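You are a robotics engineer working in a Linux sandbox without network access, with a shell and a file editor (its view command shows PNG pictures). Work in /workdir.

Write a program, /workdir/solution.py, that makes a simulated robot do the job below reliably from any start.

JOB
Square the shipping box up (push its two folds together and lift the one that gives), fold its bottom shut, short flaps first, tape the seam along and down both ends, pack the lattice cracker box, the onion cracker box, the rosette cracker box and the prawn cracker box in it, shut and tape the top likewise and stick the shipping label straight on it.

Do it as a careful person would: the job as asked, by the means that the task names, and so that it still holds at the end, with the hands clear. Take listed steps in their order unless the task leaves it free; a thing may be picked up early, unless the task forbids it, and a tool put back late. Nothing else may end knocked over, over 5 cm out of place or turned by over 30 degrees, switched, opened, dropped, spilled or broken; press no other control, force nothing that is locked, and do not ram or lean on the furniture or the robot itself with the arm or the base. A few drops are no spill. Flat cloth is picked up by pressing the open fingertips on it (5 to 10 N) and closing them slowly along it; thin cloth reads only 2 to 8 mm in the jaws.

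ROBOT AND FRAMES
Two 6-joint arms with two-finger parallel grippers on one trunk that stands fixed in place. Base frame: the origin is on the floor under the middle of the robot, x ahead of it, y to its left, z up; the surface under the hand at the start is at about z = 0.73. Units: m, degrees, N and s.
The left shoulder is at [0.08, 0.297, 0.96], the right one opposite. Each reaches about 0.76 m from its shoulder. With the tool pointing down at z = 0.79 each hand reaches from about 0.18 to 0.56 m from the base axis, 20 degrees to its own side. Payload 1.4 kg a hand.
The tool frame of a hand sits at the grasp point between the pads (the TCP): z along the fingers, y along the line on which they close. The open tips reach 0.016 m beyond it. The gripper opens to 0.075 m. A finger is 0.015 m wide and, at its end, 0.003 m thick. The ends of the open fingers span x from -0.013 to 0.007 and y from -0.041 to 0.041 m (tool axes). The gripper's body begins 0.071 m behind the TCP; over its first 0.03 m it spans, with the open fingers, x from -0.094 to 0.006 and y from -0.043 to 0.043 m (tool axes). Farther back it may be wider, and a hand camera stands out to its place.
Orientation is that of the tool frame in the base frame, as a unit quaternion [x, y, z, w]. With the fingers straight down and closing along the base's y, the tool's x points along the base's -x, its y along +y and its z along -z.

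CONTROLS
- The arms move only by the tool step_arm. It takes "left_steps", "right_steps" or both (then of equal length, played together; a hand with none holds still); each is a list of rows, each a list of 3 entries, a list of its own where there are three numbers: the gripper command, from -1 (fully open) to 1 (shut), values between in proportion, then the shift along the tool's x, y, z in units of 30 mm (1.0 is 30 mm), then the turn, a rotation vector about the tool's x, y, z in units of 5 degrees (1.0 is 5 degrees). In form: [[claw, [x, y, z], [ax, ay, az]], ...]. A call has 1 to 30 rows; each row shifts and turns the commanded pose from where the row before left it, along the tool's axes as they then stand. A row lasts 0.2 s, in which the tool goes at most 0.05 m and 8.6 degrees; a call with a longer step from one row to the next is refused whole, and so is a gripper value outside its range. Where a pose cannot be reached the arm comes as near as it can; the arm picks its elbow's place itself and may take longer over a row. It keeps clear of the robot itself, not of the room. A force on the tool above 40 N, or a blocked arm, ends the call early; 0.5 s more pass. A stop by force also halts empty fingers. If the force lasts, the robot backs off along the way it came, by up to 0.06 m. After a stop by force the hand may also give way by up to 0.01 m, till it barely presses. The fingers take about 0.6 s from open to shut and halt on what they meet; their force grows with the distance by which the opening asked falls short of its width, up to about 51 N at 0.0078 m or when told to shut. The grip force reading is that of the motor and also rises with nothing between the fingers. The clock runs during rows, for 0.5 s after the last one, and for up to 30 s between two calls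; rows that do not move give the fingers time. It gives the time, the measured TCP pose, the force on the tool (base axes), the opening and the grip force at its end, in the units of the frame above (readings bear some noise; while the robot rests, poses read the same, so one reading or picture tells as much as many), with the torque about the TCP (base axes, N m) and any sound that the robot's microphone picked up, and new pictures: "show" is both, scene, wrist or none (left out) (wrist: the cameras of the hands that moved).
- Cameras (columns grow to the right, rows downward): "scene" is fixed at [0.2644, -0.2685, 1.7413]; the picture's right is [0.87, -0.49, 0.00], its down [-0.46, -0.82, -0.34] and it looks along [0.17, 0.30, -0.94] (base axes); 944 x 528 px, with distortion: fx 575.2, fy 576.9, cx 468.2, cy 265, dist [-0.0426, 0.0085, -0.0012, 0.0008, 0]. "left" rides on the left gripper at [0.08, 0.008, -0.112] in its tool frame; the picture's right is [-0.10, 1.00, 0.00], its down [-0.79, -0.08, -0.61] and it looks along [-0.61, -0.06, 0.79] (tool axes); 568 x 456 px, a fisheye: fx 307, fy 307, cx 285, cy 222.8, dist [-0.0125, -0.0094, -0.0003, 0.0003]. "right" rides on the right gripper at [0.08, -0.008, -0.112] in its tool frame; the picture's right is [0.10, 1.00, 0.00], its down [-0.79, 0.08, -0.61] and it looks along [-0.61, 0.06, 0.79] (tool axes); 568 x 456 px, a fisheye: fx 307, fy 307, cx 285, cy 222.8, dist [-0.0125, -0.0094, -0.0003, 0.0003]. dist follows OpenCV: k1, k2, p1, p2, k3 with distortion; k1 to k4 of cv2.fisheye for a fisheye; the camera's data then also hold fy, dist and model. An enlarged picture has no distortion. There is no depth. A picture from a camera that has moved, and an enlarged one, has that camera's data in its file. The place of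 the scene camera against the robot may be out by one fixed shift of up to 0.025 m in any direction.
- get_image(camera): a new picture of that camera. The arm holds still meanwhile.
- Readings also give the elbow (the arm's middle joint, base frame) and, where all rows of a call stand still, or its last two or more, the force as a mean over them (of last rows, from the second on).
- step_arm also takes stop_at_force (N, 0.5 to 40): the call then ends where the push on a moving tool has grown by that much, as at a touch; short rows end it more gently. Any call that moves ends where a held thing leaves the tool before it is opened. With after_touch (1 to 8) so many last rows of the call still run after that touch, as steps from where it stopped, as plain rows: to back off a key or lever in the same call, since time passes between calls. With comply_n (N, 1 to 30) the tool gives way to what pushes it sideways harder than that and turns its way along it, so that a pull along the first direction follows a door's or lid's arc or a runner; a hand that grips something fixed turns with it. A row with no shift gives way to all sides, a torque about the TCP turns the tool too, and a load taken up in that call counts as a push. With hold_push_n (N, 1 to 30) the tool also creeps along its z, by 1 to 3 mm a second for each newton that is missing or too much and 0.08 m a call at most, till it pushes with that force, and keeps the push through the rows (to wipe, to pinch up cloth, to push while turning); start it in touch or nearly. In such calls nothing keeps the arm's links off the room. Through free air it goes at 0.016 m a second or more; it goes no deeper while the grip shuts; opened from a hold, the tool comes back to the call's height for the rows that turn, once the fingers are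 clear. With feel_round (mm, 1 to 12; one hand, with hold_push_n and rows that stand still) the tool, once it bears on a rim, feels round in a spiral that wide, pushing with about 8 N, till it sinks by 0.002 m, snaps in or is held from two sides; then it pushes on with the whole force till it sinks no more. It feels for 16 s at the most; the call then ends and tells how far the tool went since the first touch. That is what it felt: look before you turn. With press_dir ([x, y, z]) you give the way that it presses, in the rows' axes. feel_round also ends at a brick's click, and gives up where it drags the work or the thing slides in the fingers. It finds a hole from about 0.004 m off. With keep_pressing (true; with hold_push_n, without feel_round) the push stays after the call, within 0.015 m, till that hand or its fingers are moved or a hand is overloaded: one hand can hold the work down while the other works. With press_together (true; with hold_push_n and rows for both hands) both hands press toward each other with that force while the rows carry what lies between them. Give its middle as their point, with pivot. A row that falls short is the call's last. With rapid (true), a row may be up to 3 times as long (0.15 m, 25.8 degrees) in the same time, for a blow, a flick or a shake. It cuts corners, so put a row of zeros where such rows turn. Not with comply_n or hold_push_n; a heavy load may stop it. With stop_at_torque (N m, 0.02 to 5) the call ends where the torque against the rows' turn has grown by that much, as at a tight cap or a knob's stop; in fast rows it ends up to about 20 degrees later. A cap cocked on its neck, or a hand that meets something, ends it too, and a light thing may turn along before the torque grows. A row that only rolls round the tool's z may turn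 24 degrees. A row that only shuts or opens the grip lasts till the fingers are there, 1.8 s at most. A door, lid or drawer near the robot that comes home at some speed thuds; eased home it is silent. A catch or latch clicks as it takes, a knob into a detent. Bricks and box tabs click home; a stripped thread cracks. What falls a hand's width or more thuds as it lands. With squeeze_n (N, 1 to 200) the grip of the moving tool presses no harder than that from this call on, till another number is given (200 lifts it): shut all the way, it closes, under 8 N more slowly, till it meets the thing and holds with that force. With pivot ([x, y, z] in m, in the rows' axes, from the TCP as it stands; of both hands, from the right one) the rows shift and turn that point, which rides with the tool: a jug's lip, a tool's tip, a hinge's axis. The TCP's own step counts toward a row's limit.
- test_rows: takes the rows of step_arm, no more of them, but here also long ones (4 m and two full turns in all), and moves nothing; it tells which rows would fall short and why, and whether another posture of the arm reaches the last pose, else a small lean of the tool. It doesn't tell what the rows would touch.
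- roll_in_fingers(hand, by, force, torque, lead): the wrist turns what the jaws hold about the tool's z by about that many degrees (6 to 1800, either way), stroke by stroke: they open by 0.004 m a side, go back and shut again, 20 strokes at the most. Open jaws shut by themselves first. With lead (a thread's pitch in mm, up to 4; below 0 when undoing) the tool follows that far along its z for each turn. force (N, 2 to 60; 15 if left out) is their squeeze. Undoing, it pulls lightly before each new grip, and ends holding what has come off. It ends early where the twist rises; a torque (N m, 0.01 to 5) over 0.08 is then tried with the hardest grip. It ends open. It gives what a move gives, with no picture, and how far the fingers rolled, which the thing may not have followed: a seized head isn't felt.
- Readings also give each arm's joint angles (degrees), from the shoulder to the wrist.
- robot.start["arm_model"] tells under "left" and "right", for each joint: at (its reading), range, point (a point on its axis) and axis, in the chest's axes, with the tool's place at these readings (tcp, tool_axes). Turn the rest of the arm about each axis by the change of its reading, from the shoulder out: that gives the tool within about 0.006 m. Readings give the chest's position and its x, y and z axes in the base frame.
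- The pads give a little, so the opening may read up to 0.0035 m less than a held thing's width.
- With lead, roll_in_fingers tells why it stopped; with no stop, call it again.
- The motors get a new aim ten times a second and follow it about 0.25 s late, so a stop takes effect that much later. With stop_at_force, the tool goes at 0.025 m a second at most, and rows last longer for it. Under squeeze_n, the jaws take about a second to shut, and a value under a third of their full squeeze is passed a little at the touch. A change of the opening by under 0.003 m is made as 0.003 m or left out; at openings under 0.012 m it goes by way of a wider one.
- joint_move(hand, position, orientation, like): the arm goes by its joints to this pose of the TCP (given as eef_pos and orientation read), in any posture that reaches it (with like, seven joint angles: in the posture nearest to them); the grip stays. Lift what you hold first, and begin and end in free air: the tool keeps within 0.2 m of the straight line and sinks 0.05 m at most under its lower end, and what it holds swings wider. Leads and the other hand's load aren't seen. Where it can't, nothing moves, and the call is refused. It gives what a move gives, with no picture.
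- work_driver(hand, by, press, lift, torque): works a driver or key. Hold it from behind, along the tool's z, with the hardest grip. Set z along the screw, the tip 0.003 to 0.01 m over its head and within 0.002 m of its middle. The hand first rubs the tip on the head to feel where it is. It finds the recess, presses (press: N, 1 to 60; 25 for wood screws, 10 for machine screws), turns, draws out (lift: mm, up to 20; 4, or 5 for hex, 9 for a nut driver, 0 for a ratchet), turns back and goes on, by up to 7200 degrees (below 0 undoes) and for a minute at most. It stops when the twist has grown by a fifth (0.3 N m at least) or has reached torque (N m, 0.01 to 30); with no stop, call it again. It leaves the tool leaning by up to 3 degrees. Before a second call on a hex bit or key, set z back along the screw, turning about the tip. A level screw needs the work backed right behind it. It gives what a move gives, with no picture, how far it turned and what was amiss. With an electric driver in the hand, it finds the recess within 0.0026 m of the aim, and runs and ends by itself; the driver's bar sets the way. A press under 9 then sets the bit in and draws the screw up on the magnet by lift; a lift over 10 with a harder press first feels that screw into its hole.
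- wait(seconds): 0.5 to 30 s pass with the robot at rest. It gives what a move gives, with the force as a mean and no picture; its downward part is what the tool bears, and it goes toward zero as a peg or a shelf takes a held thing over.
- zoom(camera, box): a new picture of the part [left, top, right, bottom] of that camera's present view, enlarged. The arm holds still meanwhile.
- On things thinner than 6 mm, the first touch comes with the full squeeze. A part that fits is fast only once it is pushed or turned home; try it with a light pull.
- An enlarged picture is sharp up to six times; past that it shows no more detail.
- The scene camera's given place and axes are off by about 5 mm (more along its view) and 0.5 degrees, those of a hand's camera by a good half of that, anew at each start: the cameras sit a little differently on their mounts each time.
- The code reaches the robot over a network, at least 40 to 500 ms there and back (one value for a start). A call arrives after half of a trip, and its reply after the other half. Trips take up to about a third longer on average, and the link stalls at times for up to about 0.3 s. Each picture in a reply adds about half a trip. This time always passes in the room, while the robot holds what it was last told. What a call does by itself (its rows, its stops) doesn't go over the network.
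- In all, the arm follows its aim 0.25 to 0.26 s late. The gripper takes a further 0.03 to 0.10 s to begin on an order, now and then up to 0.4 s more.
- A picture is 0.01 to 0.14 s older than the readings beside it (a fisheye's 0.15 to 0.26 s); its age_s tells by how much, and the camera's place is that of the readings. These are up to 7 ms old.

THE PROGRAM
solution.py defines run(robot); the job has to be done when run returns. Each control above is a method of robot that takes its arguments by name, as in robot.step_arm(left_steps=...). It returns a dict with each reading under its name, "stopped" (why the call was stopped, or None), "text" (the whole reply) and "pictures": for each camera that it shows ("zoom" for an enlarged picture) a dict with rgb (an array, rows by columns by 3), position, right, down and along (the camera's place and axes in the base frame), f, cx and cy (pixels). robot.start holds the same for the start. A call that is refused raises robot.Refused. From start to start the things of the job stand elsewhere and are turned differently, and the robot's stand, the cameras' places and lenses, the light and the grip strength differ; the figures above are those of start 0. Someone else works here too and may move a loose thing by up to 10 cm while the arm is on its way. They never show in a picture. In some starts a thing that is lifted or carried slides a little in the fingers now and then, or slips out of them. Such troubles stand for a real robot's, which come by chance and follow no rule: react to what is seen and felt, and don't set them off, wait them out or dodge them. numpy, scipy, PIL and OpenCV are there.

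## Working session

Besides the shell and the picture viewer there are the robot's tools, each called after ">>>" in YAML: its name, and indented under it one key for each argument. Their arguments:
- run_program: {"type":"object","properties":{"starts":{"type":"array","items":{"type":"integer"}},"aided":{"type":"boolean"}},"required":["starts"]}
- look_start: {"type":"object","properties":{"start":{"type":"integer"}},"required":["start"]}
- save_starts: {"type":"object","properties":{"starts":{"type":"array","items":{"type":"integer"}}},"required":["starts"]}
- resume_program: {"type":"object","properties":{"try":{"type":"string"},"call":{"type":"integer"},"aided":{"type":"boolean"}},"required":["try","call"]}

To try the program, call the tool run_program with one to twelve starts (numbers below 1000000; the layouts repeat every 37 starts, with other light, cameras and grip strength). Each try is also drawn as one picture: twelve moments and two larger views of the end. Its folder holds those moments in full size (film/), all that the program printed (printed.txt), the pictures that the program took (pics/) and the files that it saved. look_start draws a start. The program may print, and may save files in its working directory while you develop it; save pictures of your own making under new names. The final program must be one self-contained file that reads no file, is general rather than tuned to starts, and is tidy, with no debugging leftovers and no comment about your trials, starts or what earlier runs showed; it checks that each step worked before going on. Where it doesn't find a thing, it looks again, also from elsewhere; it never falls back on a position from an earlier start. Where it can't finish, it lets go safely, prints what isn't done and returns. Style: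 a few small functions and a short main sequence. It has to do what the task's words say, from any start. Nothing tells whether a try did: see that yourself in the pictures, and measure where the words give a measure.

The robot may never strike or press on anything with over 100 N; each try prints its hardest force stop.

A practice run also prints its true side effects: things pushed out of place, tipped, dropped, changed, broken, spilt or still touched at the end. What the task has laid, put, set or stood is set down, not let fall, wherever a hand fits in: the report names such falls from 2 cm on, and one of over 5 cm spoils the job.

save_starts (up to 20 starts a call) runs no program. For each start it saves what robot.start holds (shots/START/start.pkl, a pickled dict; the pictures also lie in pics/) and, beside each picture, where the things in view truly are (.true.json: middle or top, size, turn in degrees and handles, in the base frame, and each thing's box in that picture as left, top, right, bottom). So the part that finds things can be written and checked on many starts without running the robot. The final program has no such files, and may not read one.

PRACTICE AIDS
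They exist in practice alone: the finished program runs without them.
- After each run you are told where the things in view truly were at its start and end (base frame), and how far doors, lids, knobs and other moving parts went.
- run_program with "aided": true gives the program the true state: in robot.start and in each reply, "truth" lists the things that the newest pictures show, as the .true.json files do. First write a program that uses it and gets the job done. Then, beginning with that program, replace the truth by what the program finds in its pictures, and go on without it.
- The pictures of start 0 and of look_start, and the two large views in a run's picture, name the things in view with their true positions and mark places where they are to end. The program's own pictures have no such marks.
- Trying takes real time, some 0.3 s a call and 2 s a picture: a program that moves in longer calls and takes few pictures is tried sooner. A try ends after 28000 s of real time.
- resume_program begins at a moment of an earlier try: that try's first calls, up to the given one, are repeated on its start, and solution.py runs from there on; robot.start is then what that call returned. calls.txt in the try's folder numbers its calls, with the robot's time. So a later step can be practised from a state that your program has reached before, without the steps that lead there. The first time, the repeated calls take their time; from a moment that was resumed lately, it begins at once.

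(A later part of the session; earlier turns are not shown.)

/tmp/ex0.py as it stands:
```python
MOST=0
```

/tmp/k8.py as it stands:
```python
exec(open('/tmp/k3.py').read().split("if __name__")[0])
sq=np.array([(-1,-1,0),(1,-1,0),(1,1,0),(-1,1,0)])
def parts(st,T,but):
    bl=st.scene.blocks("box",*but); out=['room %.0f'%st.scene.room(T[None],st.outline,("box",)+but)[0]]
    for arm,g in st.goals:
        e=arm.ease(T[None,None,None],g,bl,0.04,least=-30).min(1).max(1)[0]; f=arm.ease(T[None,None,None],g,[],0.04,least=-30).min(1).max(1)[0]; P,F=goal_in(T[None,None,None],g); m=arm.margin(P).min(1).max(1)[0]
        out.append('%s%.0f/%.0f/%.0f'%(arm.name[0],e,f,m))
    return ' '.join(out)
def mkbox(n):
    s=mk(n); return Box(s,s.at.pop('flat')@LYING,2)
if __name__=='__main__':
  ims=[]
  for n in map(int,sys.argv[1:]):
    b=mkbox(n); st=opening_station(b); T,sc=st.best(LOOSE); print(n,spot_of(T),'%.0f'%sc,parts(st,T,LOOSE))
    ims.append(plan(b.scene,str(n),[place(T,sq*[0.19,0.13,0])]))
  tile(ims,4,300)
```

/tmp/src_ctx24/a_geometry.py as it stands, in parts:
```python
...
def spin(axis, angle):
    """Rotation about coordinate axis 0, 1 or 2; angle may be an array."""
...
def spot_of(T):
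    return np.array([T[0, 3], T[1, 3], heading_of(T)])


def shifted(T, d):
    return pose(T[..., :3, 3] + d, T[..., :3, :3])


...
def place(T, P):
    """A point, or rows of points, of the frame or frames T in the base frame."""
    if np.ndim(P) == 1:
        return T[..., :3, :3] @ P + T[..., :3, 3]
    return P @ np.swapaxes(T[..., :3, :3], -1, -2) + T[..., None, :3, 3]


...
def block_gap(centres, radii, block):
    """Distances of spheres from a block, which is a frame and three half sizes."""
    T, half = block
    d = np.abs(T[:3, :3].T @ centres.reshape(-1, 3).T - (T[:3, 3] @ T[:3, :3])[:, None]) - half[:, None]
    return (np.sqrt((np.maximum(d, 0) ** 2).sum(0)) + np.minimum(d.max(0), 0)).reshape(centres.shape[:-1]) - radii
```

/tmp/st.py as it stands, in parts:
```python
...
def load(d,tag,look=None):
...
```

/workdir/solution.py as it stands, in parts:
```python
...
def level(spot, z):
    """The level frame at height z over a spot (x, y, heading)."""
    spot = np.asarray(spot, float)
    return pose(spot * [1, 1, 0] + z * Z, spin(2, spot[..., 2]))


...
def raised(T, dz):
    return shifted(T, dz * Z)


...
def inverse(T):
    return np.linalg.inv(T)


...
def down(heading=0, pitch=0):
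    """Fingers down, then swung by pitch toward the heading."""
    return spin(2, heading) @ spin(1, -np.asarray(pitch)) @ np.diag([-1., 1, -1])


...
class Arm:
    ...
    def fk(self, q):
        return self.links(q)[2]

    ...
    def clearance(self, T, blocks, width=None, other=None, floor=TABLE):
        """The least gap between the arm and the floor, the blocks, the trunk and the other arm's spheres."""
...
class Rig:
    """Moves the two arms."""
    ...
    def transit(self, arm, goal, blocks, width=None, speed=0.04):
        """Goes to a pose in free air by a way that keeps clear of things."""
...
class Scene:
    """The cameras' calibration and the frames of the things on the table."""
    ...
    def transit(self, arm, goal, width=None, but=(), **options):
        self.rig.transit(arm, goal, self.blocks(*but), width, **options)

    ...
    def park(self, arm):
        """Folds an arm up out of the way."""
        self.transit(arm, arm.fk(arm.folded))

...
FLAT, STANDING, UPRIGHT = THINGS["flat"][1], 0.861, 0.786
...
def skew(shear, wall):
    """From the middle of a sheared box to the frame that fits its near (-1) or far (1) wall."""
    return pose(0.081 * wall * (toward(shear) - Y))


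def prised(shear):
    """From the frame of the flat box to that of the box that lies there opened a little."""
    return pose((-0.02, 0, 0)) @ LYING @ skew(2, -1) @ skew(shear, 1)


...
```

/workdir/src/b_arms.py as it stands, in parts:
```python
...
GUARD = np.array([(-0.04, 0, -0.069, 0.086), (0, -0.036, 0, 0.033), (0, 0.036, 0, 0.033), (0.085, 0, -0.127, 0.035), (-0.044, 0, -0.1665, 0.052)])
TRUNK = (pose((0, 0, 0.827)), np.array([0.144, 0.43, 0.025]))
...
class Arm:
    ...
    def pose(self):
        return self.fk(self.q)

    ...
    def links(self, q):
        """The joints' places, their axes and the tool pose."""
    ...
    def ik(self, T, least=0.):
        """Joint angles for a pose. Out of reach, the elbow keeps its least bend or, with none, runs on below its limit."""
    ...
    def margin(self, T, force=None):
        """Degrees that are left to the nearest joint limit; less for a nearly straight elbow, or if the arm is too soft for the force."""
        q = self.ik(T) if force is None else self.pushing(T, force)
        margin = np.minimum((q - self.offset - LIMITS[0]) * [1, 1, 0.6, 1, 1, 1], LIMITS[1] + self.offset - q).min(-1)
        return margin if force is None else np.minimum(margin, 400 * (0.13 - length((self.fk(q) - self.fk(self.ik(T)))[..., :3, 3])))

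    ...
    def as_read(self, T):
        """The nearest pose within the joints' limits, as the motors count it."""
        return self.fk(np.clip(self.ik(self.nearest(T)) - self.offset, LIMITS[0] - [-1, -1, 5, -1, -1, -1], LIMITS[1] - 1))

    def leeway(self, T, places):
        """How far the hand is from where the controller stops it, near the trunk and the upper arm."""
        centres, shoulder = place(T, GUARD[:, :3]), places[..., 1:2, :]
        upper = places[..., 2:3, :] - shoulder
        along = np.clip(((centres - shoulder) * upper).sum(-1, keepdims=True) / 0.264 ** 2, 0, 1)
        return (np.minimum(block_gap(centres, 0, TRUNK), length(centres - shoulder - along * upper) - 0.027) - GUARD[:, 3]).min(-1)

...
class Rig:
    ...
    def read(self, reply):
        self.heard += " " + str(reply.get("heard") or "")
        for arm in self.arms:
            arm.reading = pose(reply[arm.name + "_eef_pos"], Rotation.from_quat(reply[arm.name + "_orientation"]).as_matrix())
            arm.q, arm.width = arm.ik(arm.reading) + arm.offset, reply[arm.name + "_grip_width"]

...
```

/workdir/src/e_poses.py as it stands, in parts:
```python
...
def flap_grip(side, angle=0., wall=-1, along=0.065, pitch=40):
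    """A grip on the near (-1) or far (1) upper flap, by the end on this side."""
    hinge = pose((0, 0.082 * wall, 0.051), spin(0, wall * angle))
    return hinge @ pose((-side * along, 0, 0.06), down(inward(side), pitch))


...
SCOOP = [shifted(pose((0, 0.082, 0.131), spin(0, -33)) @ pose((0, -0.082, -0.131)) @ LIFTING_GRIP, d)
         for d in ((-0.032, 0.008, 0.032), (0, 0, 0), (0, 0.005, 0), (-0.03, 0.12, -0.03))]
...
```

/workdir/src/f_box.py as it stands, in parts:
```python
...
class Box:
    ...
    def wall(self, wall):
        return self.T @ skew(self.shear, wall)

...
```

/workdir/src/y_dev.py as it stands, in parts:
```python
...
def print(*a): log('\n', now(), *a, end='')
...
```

```bash
cd /workdir; W=260 dev/g.sh 139 184 "^== 1" 14 | cut -c1-260; for s in 154 179; do grep -n "prise\|stand_up" runs/*139_start$s/printed.txt 2>/dev/null | cut -c1-330 | head -12; done; cat dev/g.sh; cat /tmp/st.py; cat /tmp/k10.py
```

```text
== 1 unfold #183 t=339 spot (0.372,-0.088,-125) 2
 #189 slide (0.271,-0.227,-147) mv3 2[-0,0,-0,0] 93 T2[0,-,0,0] e-11,-4,-0/1 
 #196 slide (0.375,-0.099,-127) mv11 2[-0,0,-0,0] 71 T2[0,-,0,0] e-9,-2,-1/1 
 #199 slide (0.378,-0.088,-124) mv7 2[-0,0,-0,0] 65 T2[0,-,-0,0] e-9,-3,-1/1 
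 #203 slide (0.376,-0.086,-124) mv2 2[-0,0,-0,0] 81 T2[0,-,-0,0] e-11,-1,-1/1 
 #208 prise (0.373,-0.085,-125) mv4 2[-0,0,-0,0] 92 T2[0,-0,-0,0] e-14,0,-0/0  SHORT 211 r (arm would meet robot's body; 0.003 m and 0.0)
 #219 prise (0.380,-0.058,-126) mv41 25[0,-0,-0,-0] 42/83 T24[1,-0,0,0] e-12,1,1/-0 
== 2 stand_up #219 t=400 spot (0.416,-0.064,-70) 15 JUMPr moved 1 1 1.8s
 #225 stand_up (0.379,-0.058,-126) mv2 26[1,-0,-0,0] 79 T24[1,-0,0,0] e-13,1,2/0  SHORT 226 l (arm would meet robot's body; 0.003 m and 0.0) SHORT 227 l (arm would meet robot's body; 0.011 m and 0.0)  SHORT 228 l (arm would meet robot's body; 0.011 m and 0.0) 
 #232 Trouble: the left hand got no grip on the flap stand_up check
== 52 recover #232 t=423 JUMPl moved 1 0 0.8s
 #242 locate (0.381,-0.059,-126) mv3 25[4,-5,-2,2] 78/11/4/16/9/46/78/17/3/37/15/19/6 T24[1,-0,0,0] e-11,-0,2/0 
== 102 stand_up #242 t=436 spot (0.416,-0.064,-70) 15 SHORT 244 l (arm would meet robot's body; 0.004 m and 0.0)
 #247 stand_up (0.380,-0.059,-126) mv1 25[4,-5,-2,2] 79 T24[1,-0,0,0] e-12,1,1/0  SHORT 248 l (arm would meet robot's body; 0.006 m and 0.0) SHORT 249 l (arm would meet robot's body; 0.011 m and 0.0)  SHORT 250 l (arm would meet robot's body; 0.011 m and 0.0) 
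 #254 Trouble: the left hand got no grip on the flap stand_up check
#!/bin/bash
# g.sh RUN START "from regex" lines [skip]
grep -m1 -E "$3" -A $4 /workdir/runs/$1_start$2/log.txt | tail -n +${5:-1} | sed -E 's/\[[lr] gap[^]]*\]//g; s/ [lr]-?[0-9]+,-?[0-9]+,-?[0-9]+//g; s/\(row [0-9]+: /(/g; s/ degrees\)/)/g; s/short by //g' | cut -c1-${W:-200}
exec(open('/tmp/h2.py').read())
def load(d,tag,look=None):
    d='/workdir/runs/'+d.replace('_','_start'); data=pickle.load(open(f'{d}/state_{tag}.pkl','rb'))
    objs={k:c.__new__(c) for k,c in dict(scene=Scene,rig=Rig,left=Arm,right=Arm,box=Box).items()}
    def dec(v): return objs[v[1:]] if isinstance(v,str) and v[:1]=='@' else type(v)(map(dec,v)) if isinstance(v,(tuple,list)) else v
    for k,o in objs.items(): vars(o).update({a:dec(v) for a,v in data[k].items()})
    s=objs['scene']; vars(s).setdefault('misses',dict.fromkeys(THINGS,0)); s.form={n:THINGS[n] if n=='gun' else f for n,f in s.form.items()}; s.rig.robot=Fake(0); s.dir=d
    if look:
        L=pickle.load(open(f'{d}/look_{look}.pkl','rb')); s.L=L
        for k in ('T','shear','upper','lower'): setattr(s.box,k,L[k])
        for T,_,_,(_,name,_) in L['views']:
            for a in s.rig.arms:
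                if a.name==name: a.aim=T@inverse(a.mount); a.q=a.ik(a.aim)
    return s
exec(open('/tmp/k8.py').read().split("if __name__=='__main__':\n  ims")[0]); exec(open('/tmp/st.py').read().split('\n',1)[1])
def getbox(n):
    if '_' in n:
        b=load(n,0).box
        for a in b.rig.arms: a.folded=Arm(a.name,a.side).folded
        return b
    return mkbox(int(n))
def stations(b): return dict(zip('op st tu pa sL sR tB tT'.split(),[opening_station(b), standing_station(b), turning_station(b), packing_station(b)]+[short_flap_station(b,a) for a in b.rig.arms]+[taping_station(b,z) for z in (STANDING,UPRIGHT)]))
if __name__=='__main__':
  ims=[]
  for n in sys.argv[1:]:
    b=getbox(n); ex=[]; print(n,'table',spot_of(b.scene.at['table']),'label',spot_of(b.scene.at['label']),'flat',spot_of(b.T))
    for k,st in stations(b).items():
        T,sc=st.best(LOOSE)
        if sc<10: print('  ',k,spot_of(T),'%.0f'%sc,parts(st,T,LOOSE)); ex.append(place(T,sq*([0.19,0.13,0] if k=='op' else [0.11,0.08,0])))
    ims.append(plan(b.scene,str(n),ex))
  tile(ims,4,300)
```

```bash
cd /workdir; cat > /tmp/s2.py <<'E'
exec(open('/tmp/k10.py').read().split("if __name__=='__main__':\n  ims")[0])
def scoop(along,pitch):
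    G=flap_grip(1,0,1,along,pitch)
    return [shifted(pose((0, 0.082, 0.131), spin(0, -33)) @ pose((0, -0.082, -0.131)) @ G, d) for d in ((-0.032, 0.008, 0.032), (0, 0, 0), (0, 0.005, 0), (-0.03, 0.12, -0.03))]
for n in '139_154 139_179 139_184 136_184 139_157 139_171'.split():
  s=load(n,2); b=s.box; L=s.rig.left
  print(n,spot_of(b.T),b.shear)
  for al,pi in ((0.05,45),(0.075,45),(0.075,52),(0.075,60),(0.09,60),(0.09,75),(0.05,30),(0.02,30),(0.0,15)):
    out=[]
    for T in scoop(al,pi):
        P=b.wall(1)@T; links=L.links(L.ik(P))
        out.append('%4.0f/%3.0f'%(1000*L.leeway(P,links[0]),L.margin(P)))
    print('   ',al,pi,' '.join(out), (b.wall(1)@scoop(al,pi)[1])[:3,3].round(3))
E
python3 /tmp/s2.py; grep -n "prise\|stand_up" runs/139_start154/log.txt | sed -E 's/\[[lr] gap[^]]*\]//g' | cut -c1-420 | tail -n 8
```

```text
139_154 [   0.383   -0.245 -131.015] 21.81236825491397
    0.05 45   12/ 26   15/ 31   15/ 32   85/ 38 [ 0.28  -0.189  0.784]
    0.075 45   28/ 26   31/ 31   31/ 32   99/ 36 [ 0.297 -0.17   0.784]
    0.075 52   36/ 26   39/ 30   39/ 31  105/ 35 [ 0.297 -0.17   0.784]
    0.075 60   46/ 27   49/ 30   49/ 30  113/ 34 [ 0.297 -0.17   0.784]
    0.09 60   56/ 29   59/ 30   59/ 31  122/ 32 [ 0.306 -0.159  0.784]
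    0.09 75   75/ 14   78/ 18   78/ 18  136/ 14 [ 0.306 -0.159  0.784]
    0.05 30   -3/ 31   -0/ 37   -0/ 38   74/ 40 [ 0.28  -0.189  0.784]
    0.02 30  -23/ 33  -20/ 39  -20/ 40   58/ 42 [ 0.261 -0.212  0.784]
    0.0 15  -48/ 46  -45/ 46  -45/ 46   40/ 44 [ 0.247 -0.227  0.784]
139_179 [   0.376   -0.239 -130.693] 22.775724508570413
    0.05 45    4/ 25    7/ 30    7/ 31   80/ 39 [ 0.273 -0.184  0.787]
    0.075 45   20/ 25   23/ 30   23/ 31   94/ 37 [ 0.289 -0.165  0.787]
    0.075 52   28/ 25   31/ 29   31/ 29  100/ 36 [ 0.289 -0.165  0.787]
    0.075 60   38/ 25   41/ 28   41/ 29  107/ 34 [ 0.289 -0.165  0.787]
    0.09 60   47/ 27   51/ 29   51/ 30  115/ 32 [ 0.299 -0.153  0.787]
    0.09 75   66/ 14   70/ 18   70/ 18  130/ 14 [ 0.299 -0.153  0.787]
    0.05 30  -11/ 30   -8/ 36   -8/ 37   69/ 41 [ 0.273 -0.184  0.787]
    0.02 30  -31/ 33  -28/ 39  -28/ 40   55/ 43 [ 0.253 -0.206  0.787]
    0.0 15  -56/ 46  -52/ 47  -52/ 47   37/ 45 [ 0.24  -0.221  0.787]
139_184 [   0.38    -0.058 -126.102] 24.57466152686053
    0.05 45   -4/  2    3/  4    3/  5   80/ 25 [ 0.274 -0.01   0.791]
    0.075 45   11/  9   18/  7   18/  8   92/ 23 [0.288 0.01  0.791]
    0.075 52   19/ 13   26/ 11   26/ 12   97/ 19 [0.288 0.01  0.791]
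    0.075 60   28/  3   35/ 19   35/ 20  103/ 11 [0.288 0.01  0.791]
    0.09 60   37/ -6   44/ 15   44/ 15  111/  4 [0.297 0.022 0.791]
    0.09 75   55/-46   62/-33   62/-33  124/-59 [0.297 0.022 0.791]
    0.05 30  -17/ -1  -10/  6  -10/  7   70/ 23 [ 0.274 -0.01   0.791]
    0.02 30  -35/ -0  -28/  8  -28/  9   57/ 25 [ 0.256 -0.034  0.791]
    0.0 15  -57/ 15  -50/ 23  -50/ 24   42/ 31 [ 0.244 -0.05   0.791]
136_184 [   0.392   -0.081 -136.704] 23.947268587601705
    0.05 45   38/  8   36/ 18   36/ 18  107/ 13 [ 0.296 -0.015  0.79 ]
    0.075 45   56/ -1   55/ 12   55/ 12  122/  7 [0.314 0.002 0.79 ]
    0.075 52   64/-15   63/  4   63/  4  129/ -3 [0.314 0.002 0.79 ]
    0.075 60   75/-41   73/-13   73/-13  137/-23 [0.314 0.002 0.79 ]
    0.09 60   85/-50   84/-21   84/-21  147/-31 [0.325 0.013 0.79 ]
    0.09 75  105/-25  103/-36  103/-36  129/-32 [0.325 0.013 0.79 ]
    0.05 30   21/ 14   20/ 16   20/ 18   93/ 22 [ 0.296 -0.015  0.79 ]
    0.02 30   -1/ 12   -2/ 14   -2/ 16   76/ 26 [ 0.274 -0.035  0.79 ]
    0.0 15  -29/ 12  -30/ 18  -30/ 19   54/ 31 [ 0.259 -0.049  0.79 ]
139_157 [   0.456   -0.208 -107.185] 25.76069061572976
    0.05 45   33/ 29   53/ 35   54/ 36  120/ 49 [ 0.34  -0.196  0.794]
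    0.075 45   40/ 26   60/ 32   61/ 33  126/ 49 [ 0.347 -0.172  0.794]
    0.075 52   46/ 20   67/ 27   67/ 28  130/ 49 [ 0.347 -0.172  0.794]
    0.075 60   52/ 15   74/ 22   74/ 23  135/ 46 [ 0.347 -0.172  0.794]
    0.09 60   57/ 14   78/ 21   78/ 22  139/ 45 [ 0.352 -0.157  0.794]
    0.09 75   72/  6   93/ 13   93/ 14  150/ 36 [ 0.352 -0.157  0.794]
    0.05 30   16/ 43   31/ 45   33/ 45  114/ 45 [ 0.34  -0.196  0.794]
    0.02 30    9/ 47   23/ 41   25/ 41  106/ 40 [ 0.331 -0.224  0.794]
    0.0 15   -3/ 38    4/ 28    8/ 28   97/ 28 [ 0.325 -0.243  0.794]
139_171 [   0.383   -0.256 -127.501] 23.397325812899844
    0.05 45    2/ 29    8/ 35    8/ 35   82/ 43 [ 0.277 -0.206  0.788]
    0.075 45   18/ 28   24/ 33   24/ 34   95/ 41 [ 0.292 -0.186  0.788]
    0.075 52   25/ 26   31/ 31   31/ 32  100/ 41 [ 0.292 -0.186  0.788]
    0.075 60   35/ 25   41/ 29   41/ 30  107/ 38 [ 0.292 -0.186  0.788]
    0.09 60   44/ 26   50/ 30   50/ 30  115/ 37 [ 0.301 -0.174  0.788]
    0.09 75   62/ 19   68/ 22   68/ 22  129/ 18 [ 0.301 -0.174  0.788]
    0.05 30  -12/ 36   -6/ 42   -6/ 43   72/ 45 [ 0.277 -0.206  0.788]
    0.02 30  -30/ 39  -24/ 45  -24/ 46   58/ 46 [ 0.259 -0.23   0.788]
    0.0 15  -53/ 50  -47/ 41  -47/ 41   41/ 39 [ 0.247 -0.246  0.788]
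55: #404 prise (0.360,-0.279,-128) mv2 2[-0,-1,-3,1] 96 T2[0,0,-0,0] e4,5,-1/0 l-4,-2,-3 r4,1,-1  SHORT 407 r (row 7: arm would meet robot's body; short by 0.005 m and 0.0 degrees)
56: #416 prise (0.383,-0.245,-131) mv49 22[0,-1,-3,-0] 47/84 T21[1,0,0,0] e4,5,1/0 l-3,-2,-2 r3,-1,1 
57:== 2 stand_up #416 t=706 spot (0.404,-0.088,-70) 14 JUMPr moved 1 1 2.2s
58: #422 stand_up (0.381,-0.246,-131) mv2 23[0,-1,-3,-0] 79 T21[1,0,0,0] e2,4,2/1 l-1,1,-2 r2,0,2  SHORT 423 l (row 4: arm would meet robot's body; short by 0.004 m and 0.0 degrees) SHORT 424 l (row 1: arm would meet robot's body; short by 0.009 m and 1.0 degrees) SHORT 425 l (row 1: arm would meet robot's body; short by 0.011 m and 1.0 degrees) SHORT 426 l (row 1: arm would meet robot's body; short by 0.012 m and 0.
59: #429 Trouble: the left hand got no grip on the flap stand_up check
62:== 102 stand_up #439 t=745 spot (0.404,-0.088,-70) 14 SHORT 441 l (row 22: arm would meet robot's body; short by 0.006 m and 2.0 degrees)
63: #444 stand_up (0.383,-0.247,-130) mv2 22[0,-2,-1,-0] 81 T21[1,0,0,0] e3,4,1/1 l-0,0,-3 r2,1,2  SHORT 445 l (row 2: arm would meet robot's body; short by 0.011 m and 1.0 degrees) SHORT 446 l (row 1: arm would meet robot's body; short by 0.012 m and 1.0 degrees) SHORT 447 l (row 1: arm would meet robot's body; short by 0.01 m and 0.0 degrees) SHORT 448 l (row 1: arm would meet robot's body; short by 0.012 m and 0.0
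64: #451 Trouble: the left hand got no grip on the flap stand_up check
```

```bash
cd /workdir; sed -n '58p' runs/139_start154/log.txt | cut -c1-1200; sed -n '1,200p' src/y_dev.py | grep -n "TRACE" ; TRACE="stand_up PTS" EXTRA=/tmp/ex0.py dev/b.sh 2 139 2 | head -12
```

```text
 #422 stand_up (0.381,-0.246,-131) mv2 23[0,-1,-3,-0] 79 T21[1,0,0,0] e2,4,2/1 l-1,1,-2 r2,0,2  SHORT 423 l (row 4: arm would meet robot's body; short by 0.004 m and 0.0 degrees) SHORT 424 l (row 1: arm would meet robot's body; short by 0.009 m and 1.0 degrees) SHORT 425 l (row 1: arm would meet robot's body; short by 0.011 m and 1.0 degrees) SHORT 426 l (row 1: arm would meet robot's body; short by 0.012 m and 0.0 degrees) SHORT 427 l (row 1: arm would meet robot's body; short by 0.025 m and 1.0 degrees)
15:        if r.get("stopped"): log(" STOP", s.r._n - 1, r["stopped"][8:(400 if "TEXT" in TRACE else 70)], end="")
18:            if "out of reach" in l: log(" SHORT", s.r._n - 1, l[:1], l if "TEXT" in TRACE else l[l.find("("):][:90].replace("the ", ""), end="")
59:    D = inverse(ref) @ T; return out + " @%s/%s" % (ints(D[:3, 3] * 1000), ints(difference(D, pose())[:3])) + (" P%s th%.0f" % (" ".join(ints(place(inverse(T) @ a.pose, a.tip) * 1000) for a in box.rig.arms), np.degrees(np.arccos(T[2, 2]))) if "PTS" in TRACE else "")
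60:TRACE = set(); _go = Rig.go
62:    st = [f for f in traceback.extract_stack() if f.name not in ("go", "settle", "<listcomp>", "roll", "hover")][-1:]; st = [f for f in st if f.name in TRACE]
73:        out += " G%s %s" % (ints((np.array(t["centre"]) - place(G, np.array([0.0934, 0.017, 0]))) @ B[:3, :3] * 1000), {k: v for k, v in t.items() if k not in ("name", "centre", "size", "when")} if "RAW" in TRACE else "")
139_start154 call 412; 139_start157 call 119; 139_start166 call 122; 139_start169 call 145; 139_start170 call 184; 139_start171 call 281; 139_start176 call 214; 139_start179 call 544; 139_start182 call 168; 139_start184 call 216; 
```

```bash
cd /workdir; sed -n '1,100p' src/y_dev.py | cut -c1-330 | sed -n '5,30p;55,80p'
```

```text
def log(*a, **k):
    builtins.print(*a, **k, file=_log); _log.flush()
TRUTH = {}
def print(*a): log('\n', now(), *a, end='')
class Spy:
    def __init__(s, robot):
        s.r, s.start, s.Refused, s.t = robot, robot.start, robot.Refused, 0; s.note(robot.start); SPY[:] = [s]
    def note(s, r):
        for t in r.get("truth", []): TRUTH[t["name"]] = dict(t, when=s.r._n)
        s.t = r.get("time", s.t); s.last = r if "left_contact_force" in r else getattr(s, "last", None)
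        if r.get("stopped"): log(" STOP", s.r._n - 1, r["stopped"][8:(400 if "TEXT" in TRACE else 70)], end="")
        if r.get("heard") and not MUTE: log(" <%s>" % re.sub("[^a-z]+", " ", str(r["heard"])).strip()[:24], end="")
        for l in r["text"].split("\n"):
            if "out of reach" in l: log(" SHORT", s.r._n - 1, l[:1], l if "TEXT" in TRACE else l[l.find("("):][:90].replace("the ", ""), end="")
        return r
    def __getattr__(s, name):
        return lambda **k: s.note(getattr(s.r, name)(**k))
SPY = []
def now(): return "#%d" % (SPY[0].r._n - 1)
def fresh(name):
    t = TRUTH.get(name); return t if t and t["when"] >= SPY[0].r._n - 3 else None
def true_spot(name):
    if name == "flat":
        i = TRUTH.get("shipping box inside"); return i and np.r_[(np.array(i["top"]) + 0.08 * toward(i["yaw"]) + 0.045 * toward(i["yaw"] + 90))[:2], i["yaw"]]
    t = TRUTH.get(dict(label="shipping label", gun="red tape gun").get(name, name + " cracker box"))
    if not t: return None
def box_truth(box, ref=None):
    T, sh, ang = true_box(box.empty); out = "T%.0f[%s]" % (sh, ints(ang))
    if T is None: return out
    if ref is None: d = difference(box.T, T); return out + " e%s/%.0f" % (ints(d[3:] * 1000), d[2])
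    D = inverse(ref) @ T; return out + " @%s/%s" % (ints(D[:3, 3] * 1000), ints(difference(D, pose())[:3])) + (" P%s th%.0f" % (" ".join(ints(place(inverse(T) @ a.pose, a.tip) * 1000) for a in box.rig.arms), np.degrees(np.arccos(T[2, 2]))) if "PTS" in TRACE else "")
TRACE = set(); _go = Rig.go
def go(s, goals, within=pose(), *a, **k):
    st = [f for f in traceback.extract_stack() if f.name not in ("go", "settle", "<listcomp>", "roll", "hover")][-1:]; st = [f for f in st if f.name in TRACE]
    if not st: return _go(s, goals, within, *a, **k)
    e = _go(s, goals, within, *a, **dict(k, show="scene")); out = ""
    for arm, way in goals.items():
        T = goal_in(within, way[-1] if isinstance(way, list) else way)[0]; R = within[:3, :3]
        out += " %s%s f%s" % (arm.name[0], ints((place(arm.pose, arm.tip) - place(T, arm.tip)) @ R * 1000), ints(np.array(SPY[0].last[arm.name + "_contact_force"]) @ R))
    if len(s.right.held) > 2: out += gun_truth(s.right, within)
    log("\n ", now(), "L%d" % st[-1].lineno, out, box_truth(BOX[0], within), end=""); return e
def gun_truth(arm, B):
    t = fresh("red tape gun"); G = arm.pose @ inverse(arm.grip); out = " R%s" % ints(place(inverse(B) @ G, ROLLER) * 1000 - 1000 * LID * Z)
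    if t and t["when"] == SPY[0].r._n:
        out += " G%s %s" % (ints((np.array(t["centre"]) - place(G, np.array([0.0934, 0.017, 0]))) @ B[:3, :3] * 1000), {k: v for k, v in t.items() if k not in ("name", "centre", "size", "when")} if "RAW" in TRACE else "")
    return out
Rig.go = go; BOX = []
class _P(pickle.Pickler):
    def persistent_id(s, o):
        if isinstance(o, Spy): return "robot"
        if isinstance(o, type) and globals().get(o.__name__) is o: return o.__name__
def _make(cls): return cls.__new__(cls)
```

>>> resume_program:
  try: "139_start154"
  call: 412
  aided: true

```text
start 154: the program ran to its end; ended at 734 s after 14 calls; force stops 0; side effects: none; picture: runs/140_start154/film.png
truly, at the start (base frame, m): lattice cracker box middle [0.333, 0.018, 0.749], turned -116.0 degrees; shipping box inside top [0.32, -0.213, 0.813], turned -164.0 degrees; onion cracker box middle [0.468, 0.074, 0.749], turned -124.0 degrees; rosette cracker box middle [0.457, -0.051, 0.749], turned -135.0 degrees; prawn cracker box middle [0.656, -0.026, 0.749], turned 165.0 degrees; shipping label middle [0.562, -0.119, 0.805], turned -130.0 degrees; shipping box left wall middle [0.361, -0.247, 0.738], turned to 2.0 degrees (shut 90.0, open 0.0); shipping box left bottom flap middle [0.338, -0.163, 0.738], turned to 0.0 degrees (shut 90.0, open 0.0); shipping box front bottom flap middle [0.308, -0.168, 0.732], turned to 0.0 degrees (shut 90.0, open 0.0); shipping box left top flap middle [0.385, -0.332, 0.738], turned to 0.0 degrees (shut 90.0, open 0.0); shipping box front top flap middle [0.357, -0.344, 0.732], turned to 0.0 degrees (shut 90.0, open 0.0); shipping box back wall middle [0.178, -0.299, 0.741], turned to 178.0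 degrees (shut 90.0, open 0.0); shipping box back bottom flap middle [0.154, -0.211, 0.741], turned to 0.0 degrees (shut 90.0, open 0.0); shipping box back top flap middle [0.203, -0.387, 0.741], turned to 0.0 degrees (shut 90.0, open 0.0); shipping box right bottom flap middle [0.126, -0.223, 0.735], turned to -0.0 degrees (shut 90.0, open 0.0); label feeder middle [0.582, -0.136, 0.767], turned -130.0 degrees
truly, at the end (base frame, m): shipping box middle [0.427, -0.194, 0.732], turned -130.0 degrees; lattice cracker box middle [0.559, 0.195, 0.749], turned -35.0 degrees; shipping box inside top [0.393, -0.165, 0.813], turned -130.0 degrees; onion cracker box middle [0.548, 0.042, 0.749], turned -124.0 degrees; rosette cracker box middle [0.475, 0.169, 0.749], turned -151.0 degrees; prawn cracker box middle [0.658, -0.024, 0.749], turned 163.0 degrees; shipping label middle [0.591, -0.099, 0.805], turned -138.0 degrees; shipping box back bottom flap middle [0.261, -0.248, 0.793], turned to 0.6 degrees (shut 90.0, open 0.0); shipping box back wall middle [0.33, -0.307, 0.794], turned to 158.7 degrees (shut 90.0, open 0.0); shipping box left bottom flap middle [0.384, -0.109, 0.764], turned to 0.7 degrees (shut 90.0, open 0.0); shipping box right bottom flap middle [0.24, -0.278, 0.761], turned to 0.2 degrees (shut 90.0, open 0.0); shipping box front bottom flap middle [0.357, -0.134, 0.732], turned to 0.5 degrees (shut 90.0, open 0.0); shipping box left wall middle [0.45, -0.166, 0.765], turned to 21.3 degrees (shut 90.0, open 0.0); shipping box right wall middle [0.307, -0.335, 0.761], turned to 21.3 degrees (shut 90.0, open 0.0); shipping box back top flap middle [0.4, -0.366, 0.794], turned to 0.2 degrees (shut 90.0, open 0.0); shipping box left top flap middle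 [0.517, -0.223, 0.764], turned to 1.2 degrees (shut 90.0, open 0.0)
truly, parts that move: shipping box left wall turns from 90 (shut) to 0 (open) degrees: 2 at the start, 2 to 26.3 on the way, 21.3 at the end; shipping box left bottom flap turns from 90 (shut) to 0 (open) degrees: 0 at the start, -1.2 to 0.9 on the way, 0.7 at the end; shipping box front bottom flap turns from 90 (shut) to 0 (open) degrees: 0 at the start, -0.1 to 2.4 on the way, 0.5 at the end; shipping box left top flap turns from 90 (shut) to 0 (open) degrees: 0 at the start, -0.7 to 3 on the way, 1.2 at the end; shipping box front top flap turns from 90 (shut) to 0 (open) degrees: 0 at the start, -2.5 to 0.2 on the way, -0.1 at the end; shipping box back wall turns from 90 (shut) to 0 (open) degrees: 178 at the start, 153.7 to 178 on the way, 158.7 at the end; shipping box back bottom flap turns from 90 (shut) to 0 (open) degrees: 0 at the start, -0.5 to 12.3 on the way, 0.6 at the end; shipping box back top flap turns from 90 (shut) to 0 (open) degrees: 0 at the start, 0 to 0.2 on the way, 0.2 at the end
```

```bash
cd /workdir; tail -n 12 runs/140_start154/log.txt | cut -c1-400; ls runs/140_start154/ runs/140_start154/pics | tail -n 22; tail -n 8 runs/140_start154/calls.txt | cut -c1-400
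```

```text
== 2 stand_up #0 t=706 spot (0.404,-0.088,-70) 14 JUMPr moved 1 1 0.9s
 #7 stand_up (0.380,-0.246,-130) mv3 23[0,-1,-3,-0] 82 T21[1,0,0,1] e2,4,2/1 l-1,1,-2 r3,1,2  SHORT 8 l (row 3: arm would meet robot's body; short by 0.004 m and 0.0 degrees)
  #8 L1756  l-8,35,-9 f-0,1,-1 T21[1,0,0,1] @-70,48,-1/1,-0,-0 P-7,62,128 290,202,18 th91 SHORT 9 l (row 1: arm would meet robot's body; short by 0.011 m and 1.0 degrees)
  #9 L1756  l-8,36,-9 f0,1,-1 T21[1,0,0,1] @-70,48,-1/1,-1,-0 P-7,62,128 291,201,18 th91 SHORT 10 l (row 1: arm would meet robot's body; short by 0.012 m and 1.0 degrees)
  #10 L1756  l-40,43,23 f-0,1,-0 T21[1,0,0,1] @-70,48,-1/1,-1,-0 P-7,62,128 291,201,18 th91 SHORT 11 l (row 1: arm would meet robot's body; short by 0.011 m and 0.0 degrees)
  #11 L1756  l-40,43,23 f0,0,0 T21[1,0,0,1] @-70,48,-1/1,-1,-0 P-7,62,128 291,202,18 th91 SHORT 12 l (row 1: arm would meet robot's body; short by 0.03 m and 1.0 degrees)
  #12 L1758  l-39,39,23 f-1,2,-0 T21[1,0,0,1] @-70,48,-1/1,-1,-0 P-6,62,129 291,202,18 th91
  #13 L1759  l-1,-17,6 f1,1,0 T21[1,0,0,1] @-70,48,-1/0,-1,-0 P1,121,82 290,203,18 th90
 #14 Trouble: the left hand got no grip on the flap stand_up check
== 52 recover #14 t=734
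state_2.pkl
state_52.pkl

runs/140_start154/pics:
464_scene.json
464_scene.png
465_left.json
465_left.png
466_right.json
466_right.png
467_scene.json
467_scene.png
468_scene.json
468_scene.png
469_scene.json
469_scene.png
470_scene.json
470_scene.png
471_scene.json
471_scene.png
472_scene.json
472_scene.png
419 723.9 s get_image
420 725.5 s step_arm
421 726.3 s step_arm
422 727.4 s step_arm
423 728.3 s step_arm
424 730.0 s step_arm
425 732.4 s step_arm
426 733.9 s step_arm
```

```bash
cd /workdir; cat > /tmp/s3.py <<'E'
exec(open('/tmp/k10.py').read().split("if __name__=='__main__':\n  ims")[0])
np.set_printoptions(precision=3,suppress=True,linewidth=200)
for n in '139_154 139_184 139_171 136_184'.split():
  s=load(n,2); b=s.box; L=s.rig.left
  print(n,'offset',L.offset)
  for nm,T in (('stuck',shifted(SCOOP[0],(-0.008,0.035,-0.009))),('s0',SCOOP[0]),('s1',SCOOP[1])):
    P=L.as_read(b.wall(1)@T); q=L.ik(P); links=L.links(q); c=place(P,GUARD[:,:3])
    print(' ',nm,'q',q.round(0),'tcp',P[:3,3],'x',P[:3,0],'z',P[:3,2],'lee %.3f'%L.leeway(P,links[0]), (block_gap(c,0,TRUNK)-GUARD[:,3]))
    print('     elbow',links[0][2],'knuckle',links[0][3],'wrist',links[0][4],'cam',c[3])
E
python3 /tmp/s3.py; ls /tmp/*.py | wc -l; grep -l "robot's body" /tmp/*.py dev/* 2>/dev/null
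```

```text
139_154 offset [-1.792  0.561  0.279  1.456 -0.846 -0.087]
  stuck q [ 59.  37. 131. -53.  60. -80.] tcp [ 0.28  -0.155  0.838] x [ 0.923  0.117 -0.366] z [-0.023 -0.934 -0.357] lee 0.018 [0.018 0.09  0.118 0.183 0.065]
     elbow [0.152 0.148 1.171] knuckle [0.209 0.053 0.945] wrist [ 0.244 -0.004  0.914] cam [ 0.362 -0.026  0.853]
  s0 q [ 61.  44. 132. -62.  61. -79.] tcp [ 0.268 -0.155  0.803] x [ 0.923  0.117 -0.367] z [-0.024 -0.934 -0.356] lee 0.003 [0.003 0.082 0.105 0.171 0.04 ]
     elbow [0.16  0.122 1.149] knuckle [0.199 0.054 0.909] wrist [ 0.232 -0.005  0.879] cam [ 0.35  -0.026  0.817]
  s1 q [ 64.  50. 120. -57.  64. -77.] tcp [ 0.27  -0.2    0.796] x [ 0.922  0.116 -0.369] z [-0.024 -0.935 -0.355] lee 0.005 [0.005 0.085 0.107 0.172 0.039]
     elbow [0.158 0.102 1.131] knuckle [0.203 0.011 0.9  ] wrist [ 0.233 -0.05   0.871] cam [ 0.351 -0.072  0.81 ]
139_184 offset [-1.709  0.215  0.42   3.889 -1.995  1.821]
  stuck q [ 37.  21. 165. -67.  47. -92.] tcp [0.285 0.025 0.85 ] x [ 0.934  0.201 -0.297] z [ 0.09  -0.933 -0.349] lee 0.017 [0.017 0.096 0.123 0.175 0.057]
     elbow [0.151 0.231 1.207] knuckle [0.177 0.211 0.957] wrist [0.229 0.172 0.921] cam [0.353 0.161 0.869]
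  s0 q [ 40.  38. 166. -86.  48. -91.] tcp [0.273 0.024 0.815] x [ 0.933  0.2   -0.299] z [ 0.089 -0.934 -0.346] lee -0.001 [-0.001  0.085  0.108  0.162  0.028]
     elbow [0.201 0.184 1.168] knuckle [0.166 0.212 0.92 ] wrist [0.217 0.171 0.885] cam [0.341 0.16  0.833]
  s1 q [ 47.  41. 158. -84.  55. -85.] tcp [ 0.277 -0.022  0.808] x [ 0.931  0.197 -0.307] z [ 0.088 -0.937 -0.337] lee 0.004 [0.004 0.09  0.113 0.166 0.03 ]
     elbow [0.191 0.159 1.16 ] knuckle [0.176 0.175 0.908] wrist [0.222 0.125 0.878] cam [0.345 0.114 0.825]
139_171 offset [ 1.472 -0.056  0.198 -0.602  0.841 -2.091]
  stuck q [ 59.  38. 129. -51.  65. -74.] tcp [ 0.292 -0.155  0.828] x [ 0.878  0.224 -0.423] z [ 0.048 -0.92  -0.389] lee 0.025 [0.025 0.098 0.132 0.181 0.066]
     elbow [0.153 0.144 1.169] knuckle [0.211 0.046 0.944] wrist [ 0.245 -0.012  0.912] cam [ 0.36  -0.019  0.842]
  s0 q [ 61.  45. 129. -59.  66. -73.] tcp [ 0.28  -0.156  0.793] x [ 0.878  0.225 -0.423] z [ 0.048 -0.92  -0.389] lee 0.011 [0.011 0.092 0.12  0.169 0.041]
     elbow [0.16  0.119 1.146] knuckle [0.201 0.046 0.908] wrist [ 0.233 -0.013  0.877] cam [ 0.348 -0.02   0.807]
  s1 q [ 63.  51. 117. -53.  68. -72.] tcp [ 0.287 -0.201  0.785] x [ 0.878  0.225 -0.422] z [ 0.048 -0.92  -0.39 ] lee 0.018 [0.018 0.101 0.127 0.176 0.046]
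     elbow [0.161 0.1   1.127] knuckle [0.21  0.003 0.9  ] wrist [ 0.24  -0.057  0.869] cam [ 0.355 -0.065  0.799]
136_184 offset [-1.662  0.19   0.566  3.707 -2.031  1.803]
  stuck q [  30.   22.  150.  -38.   33. -112.] tcp [0.317 0.018 0.844] x [ 0.959  0.032 -0.283] z [-0.081 -0.922 -0.379] lee 0.058 [0.058 0.131 0.152 0.231 0.108]
     elbow [0.162 0.242 1.205] knuckle [0.243 0.196 0.971] wrist [0.289 0.17  0.919] cam [0.409 0.138 0.868]
  s0 q [  31.   32.  153.  -52.   33. -110.] tcp [0.305 0.019 0.808] x [ 0.958  0.031 -0.283] z [-0.081 -0.923 -0.377] lee 0.043 [0.043 0.121 0.138 0.218 0.085]
     elbow [0.198 0.218 1.184] knuckle [0.23  0.199 0.934] wrist [0.277 0.171 0.884] cam [0.397 0.139 0.832]
  s1 q [  39.   38.  148.  -62.   40. -100.] tcp [ 0.302 -0.028  0.803] x [ 0.957  0.03  -0.29 ] z [-0.081 -0.928 -0.363] lee 0.039 [0.039 0.118 0.135 0.214 0.079]
     elbow [0.201 0.185 1.168] knuckle [0.226 0.164 0.918] wrist [0.273 0.126 0.876] cam [0.393 0.093 0.825]
108
```

View /workdir/runs/140_start154/pics/470_scene.png

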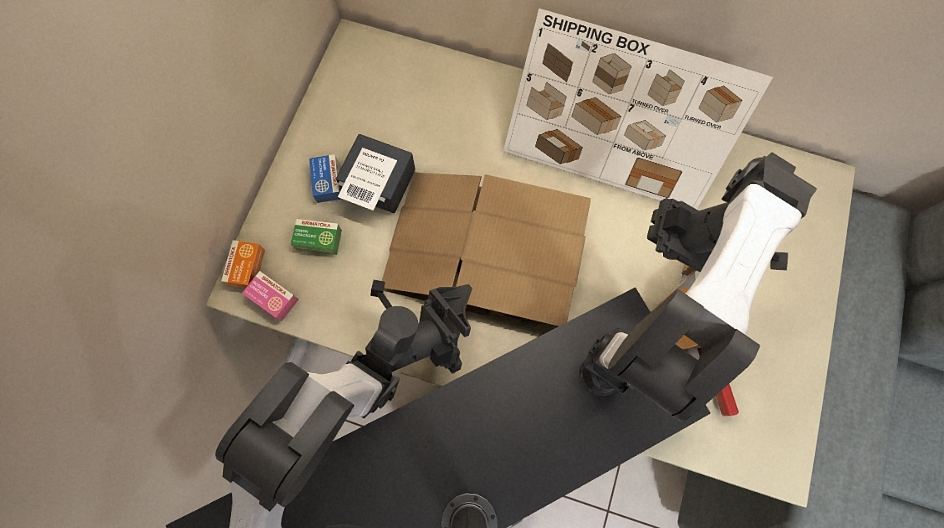

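```bash
cd /workdir; grep -l "test_rows" /tmp/*.py dev/* 2>/dev/null; ls runs/104_*; grep -rhoE "SHORT [0-9]+ [lr] \(row [0-9]+: arm would meet[^;]*" runs/13[3-9]_*/log.txt | wc -l; for f in runs/13[3-9]_*/log.txt; do grep -E "would meet" $f | awk -v f=$f '{print $2}' ; done | sort | uniq -c | sort -rn | head
```

```text
/tmp/probe.py
dev/e1.py
calls.txt
film
film.png
pics
printed.txt
probe.pkl
solution.py
325
     80 slide
     22 prise
     13 stand_up
      4 102
      3 take
      2 stick_lab
      1 fold_near
      1 9
      1 402
      1 302
```

```bash
cd /workdir; cat /tmp/probe.py; grep -l "probe.pkl" /tmp/*.py; 
```

```text
import pickle
def run(robot):
    rig = Rig(robot); scene = Scene(rig); arm = rig.right; out = []; rng = np.random.default_rng(1)
    scene.park(rig.left); rig.transit(arm, pose((0.3, -0.45, 1.0), down(-30, 10)), [])
    while len(out) < 500:
        a = rng.uniform(-110, 70); start = arm.axis + 0.42 * toward(a); start[2] = rng.uniform(0.75, 1.0)
        end = np.array([rng.uniform(-0.05, 0.1), rng.uniform(-0.35, 0.1) if a > 0 else rng.uniform(-0.36, -0.25), start[2] + rng.uniform(-0.02, 0.02)])
        R = down(a + rng.uniform(-70, 70), rng.uniform(-35, 75)) @ spin(2, rng.uniform(-115, 115))
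        way = np.array([pose(start + (end - start) * k, R) for k in np.arange(0, 1, 0.012 / length(end - start))])
        cl = arm.clearance(way, [], floor=0.5); mg = arm.margin(way)
        i = int(np.argmax(cl < 0.1)); way, cl, mg = way[i:i + 22], cl[i:i + 22], mg[i:i + 22]
        bad = np.flatnonzero((mg < 2) | (cl < -0.03)); n = bad[0] if len(bad) else len(way)
        if n < 4 or cl[:n].min() > 0.045 or cl[0] < 0.06: continue
        q0, q1 = arm.ik(arm.sent), arm.ik(way[0]); lead = arm.fk(q0 + (q1 - q0) * np.arange(1, 8)[:, None] / 8)
        if arm.clearance(lead, [], floor=0.5).min() < 0.06: continue
        way = np.concatenate([lead, way[:n]]); D = inverse(np.concatenate([[arm.sent], way[:-1]])) @ way
        rows = [[-1, list(d / 0.03), list(w / 5)] for d, w in zip(D[:, :3, 3], Rotation.from_matrix(D[:, :3, :3]).as_rotvec(degrees=True))]
        try: out.append((way, robot.test_rows(right_steps=rows)["text"]))
        except robot.Refused as e: out.append((way, "REF " + str(e)))
        if len(out) % 20 == 0: pickle.dump(out, open("probe.pkl", "wb"))
/tmp/g1.py
/tmp/g2.py
/tmp/pb.py
/tmp/probe.py
```

```bash
cd /workdir; cat /tmp/g2.py; cat /tmp/pb.py | head -20; cat dev/b.sh
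```

```text
exec(open('/tmp/st.py').read())
def parts(a,R):
    places=a.links(a.ik(R))[0]; centres,shoulder=place(R,GUARD[:,:3]),places[1:2]; upper=places[2:3]-shoulder
    along=np.clip(((centres-shoulder)*upper).sum(-1,keepdims=True)/0.264**2,0,1)
    return (1000*(block_gap(centres,0,TRUNK)-GUARD[:,3])).round(), (1000*(length(centres-shoulder-along*upper)-0.027-GUARD[:,3])).round(), a.ik(R).round(), R[:3,3]
s=load('122_36',2,225); l=s.rig.left
for T in SCOOP: print(*parts(l,l.as_read(s.box.wall(1)@T)))
P=pickle.load(open('/workdir/runs/104_start8/probe.pkl','rb')); r=Arm('right',-1)
import re
print(P[0][1][:500]); 
rows=[]
for way,text in P:
    m=re.search(r"[Rr]ow (\d+)[^\n]*?body[^\n]*?short by ([0-9.]+)",text)
    if m: rows.append((way,int(m.group(1)),float(m.group(2))))
print(len(rows),len(P[0][0]))
for way,k,sh in rows:
    R=way[k]
    if R[1,3]<-0.42 or 1: 
        a,b,q,p=parts(r,R); a0,b0,_,_=parts(r,way[k-1])
        if abs(min(a.min(),b.min())+1000*sh)>8: print(k,sh,a,b,q,p,min(a0.min(),b0.min()))
exec(open('/tmp/h2.py').read())
import re
out=pickle.load(open('/workdir/runs/104_start8/probe.pkl','rb')); arm=Arm('right',-1)
if __name__=='__main__':
  for w,t in out[:4]: print(len(w),t[:420].replace('\n',' | '))
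  import collections; print(collections.Counter(re.sub(r'[\d.]+','',t)[:70] for w,t in out).most_common(6))
#!/bin/bash
# b.sh LAST_STEP [RUN FIRST_STEP]: dev build
cd /workdir/src; { cat [a-x]_*.py y_dev.py; echo "LAST_STEP = $1"; if [ -n "$2" ]; then echo "RESUME = ('$2', $3)"; else echo "RESUME = None"; fi; echo "TRACE.update('$TRACE'.split())"; [ -n "$EXTRA" ] && cat $EXTRA; cat z_main.py; } > ../solution.py; python3 -c "import ast;ast.parse(open('../solution.py').read())"
if [ -n "$2" ]; then python3 - "$2" "$3" <<'P'
import sys,glob,pickle
for r in sys.argv[1].split(','):
  for f in sorted(glob.glob(f'/workdir/runs/{r}_start*/state_{sys.argv[2]}.pkl')):
    t=pickle.load(open(f,'rb'))['t']; d=f.rsplit('/',1)[0]
    L=[(abs(float(l.split()[1])-t),int(l.split()[0])) for l in open(d+'/calls.txt') if l.split()[0].isdigit()]
    print(d.split('/')[-1],'call',min(L)[1],end='; ')
print()
P
fi
```

```bash
cd /workdir; cat > /tmp/probe2.py <<'E'
import pickle
def run(robot):
    rig = Rig(robot); scene = Scene(rig); arm = rig.left; out = []; rng = np.random.default_rng(1)
    scene.park(rig.right); rig.transit(arm, pose((0.42, -0.05, 0.95), down(-70, 40)), [])
    while len(out) < 160:
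        al, pi = ((0.05, 45), (0.075, 52))[rng.integers(2)]
        G = pose((0, 0.082, 0.131), spin(0, -33)) @ pose((0, -0.082, -0.131)) @ flap_grip(1, 0, 1, al, pi)
        W = level((0.46, rng.uniform(-0.3, -0.05), rng.uniform(-140, -105)), FLAT) @ prised(23) @ skew(23, 1)
        T = raised(W @ G, rng.uniform(0, 0.09))
        way = np.array([shifted(T, (-0.006 * k, 0, 0)) for k in range(50)])
        cl = arm.clearance(way, [], floor=0.5); mg = arm.margin(way)
        i = int(np.argmax(cl < 0.06)); way, cl, mg = way[i:i + 16], cl[i:i + 16], mg[i:i + 16]
        bad = np.flatnonzero((mg < 2) | (cl < -0.02)); n = bad[0] if len(bad) else len(way)
        if n < 6: continue
        q0, q1 = arm.ik(arm.sent), arm.ik(way[0]); lead = arm.fk(q0 + (q1 - q0) * np.arange(1, 8)[:, None] / 8)
        way = np.concatenate([lead, way[:n]]); D = inverse(np.concatenate([[arm.sent], way[:-1]])) @ way
        rows = [[-1, list(d / 0.03), list(w / 5)] for d, w in zip(D[:, :3, 3], Rotation.from_matrix(D[:, :3, :3]).as_rotvec(degrees=True))]
        try: out.append((way, robot.test_rows(left_steps=rows)["text"]))
        except robot.Refused as e: out.append((way, "REF " + str(e)))
    pickle.dump(out, open("probe.pkl", "wb"))
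E
cat src/[a-x]_*.py /tmp/probe2.py > solution.py
```

```text
(no output)
```

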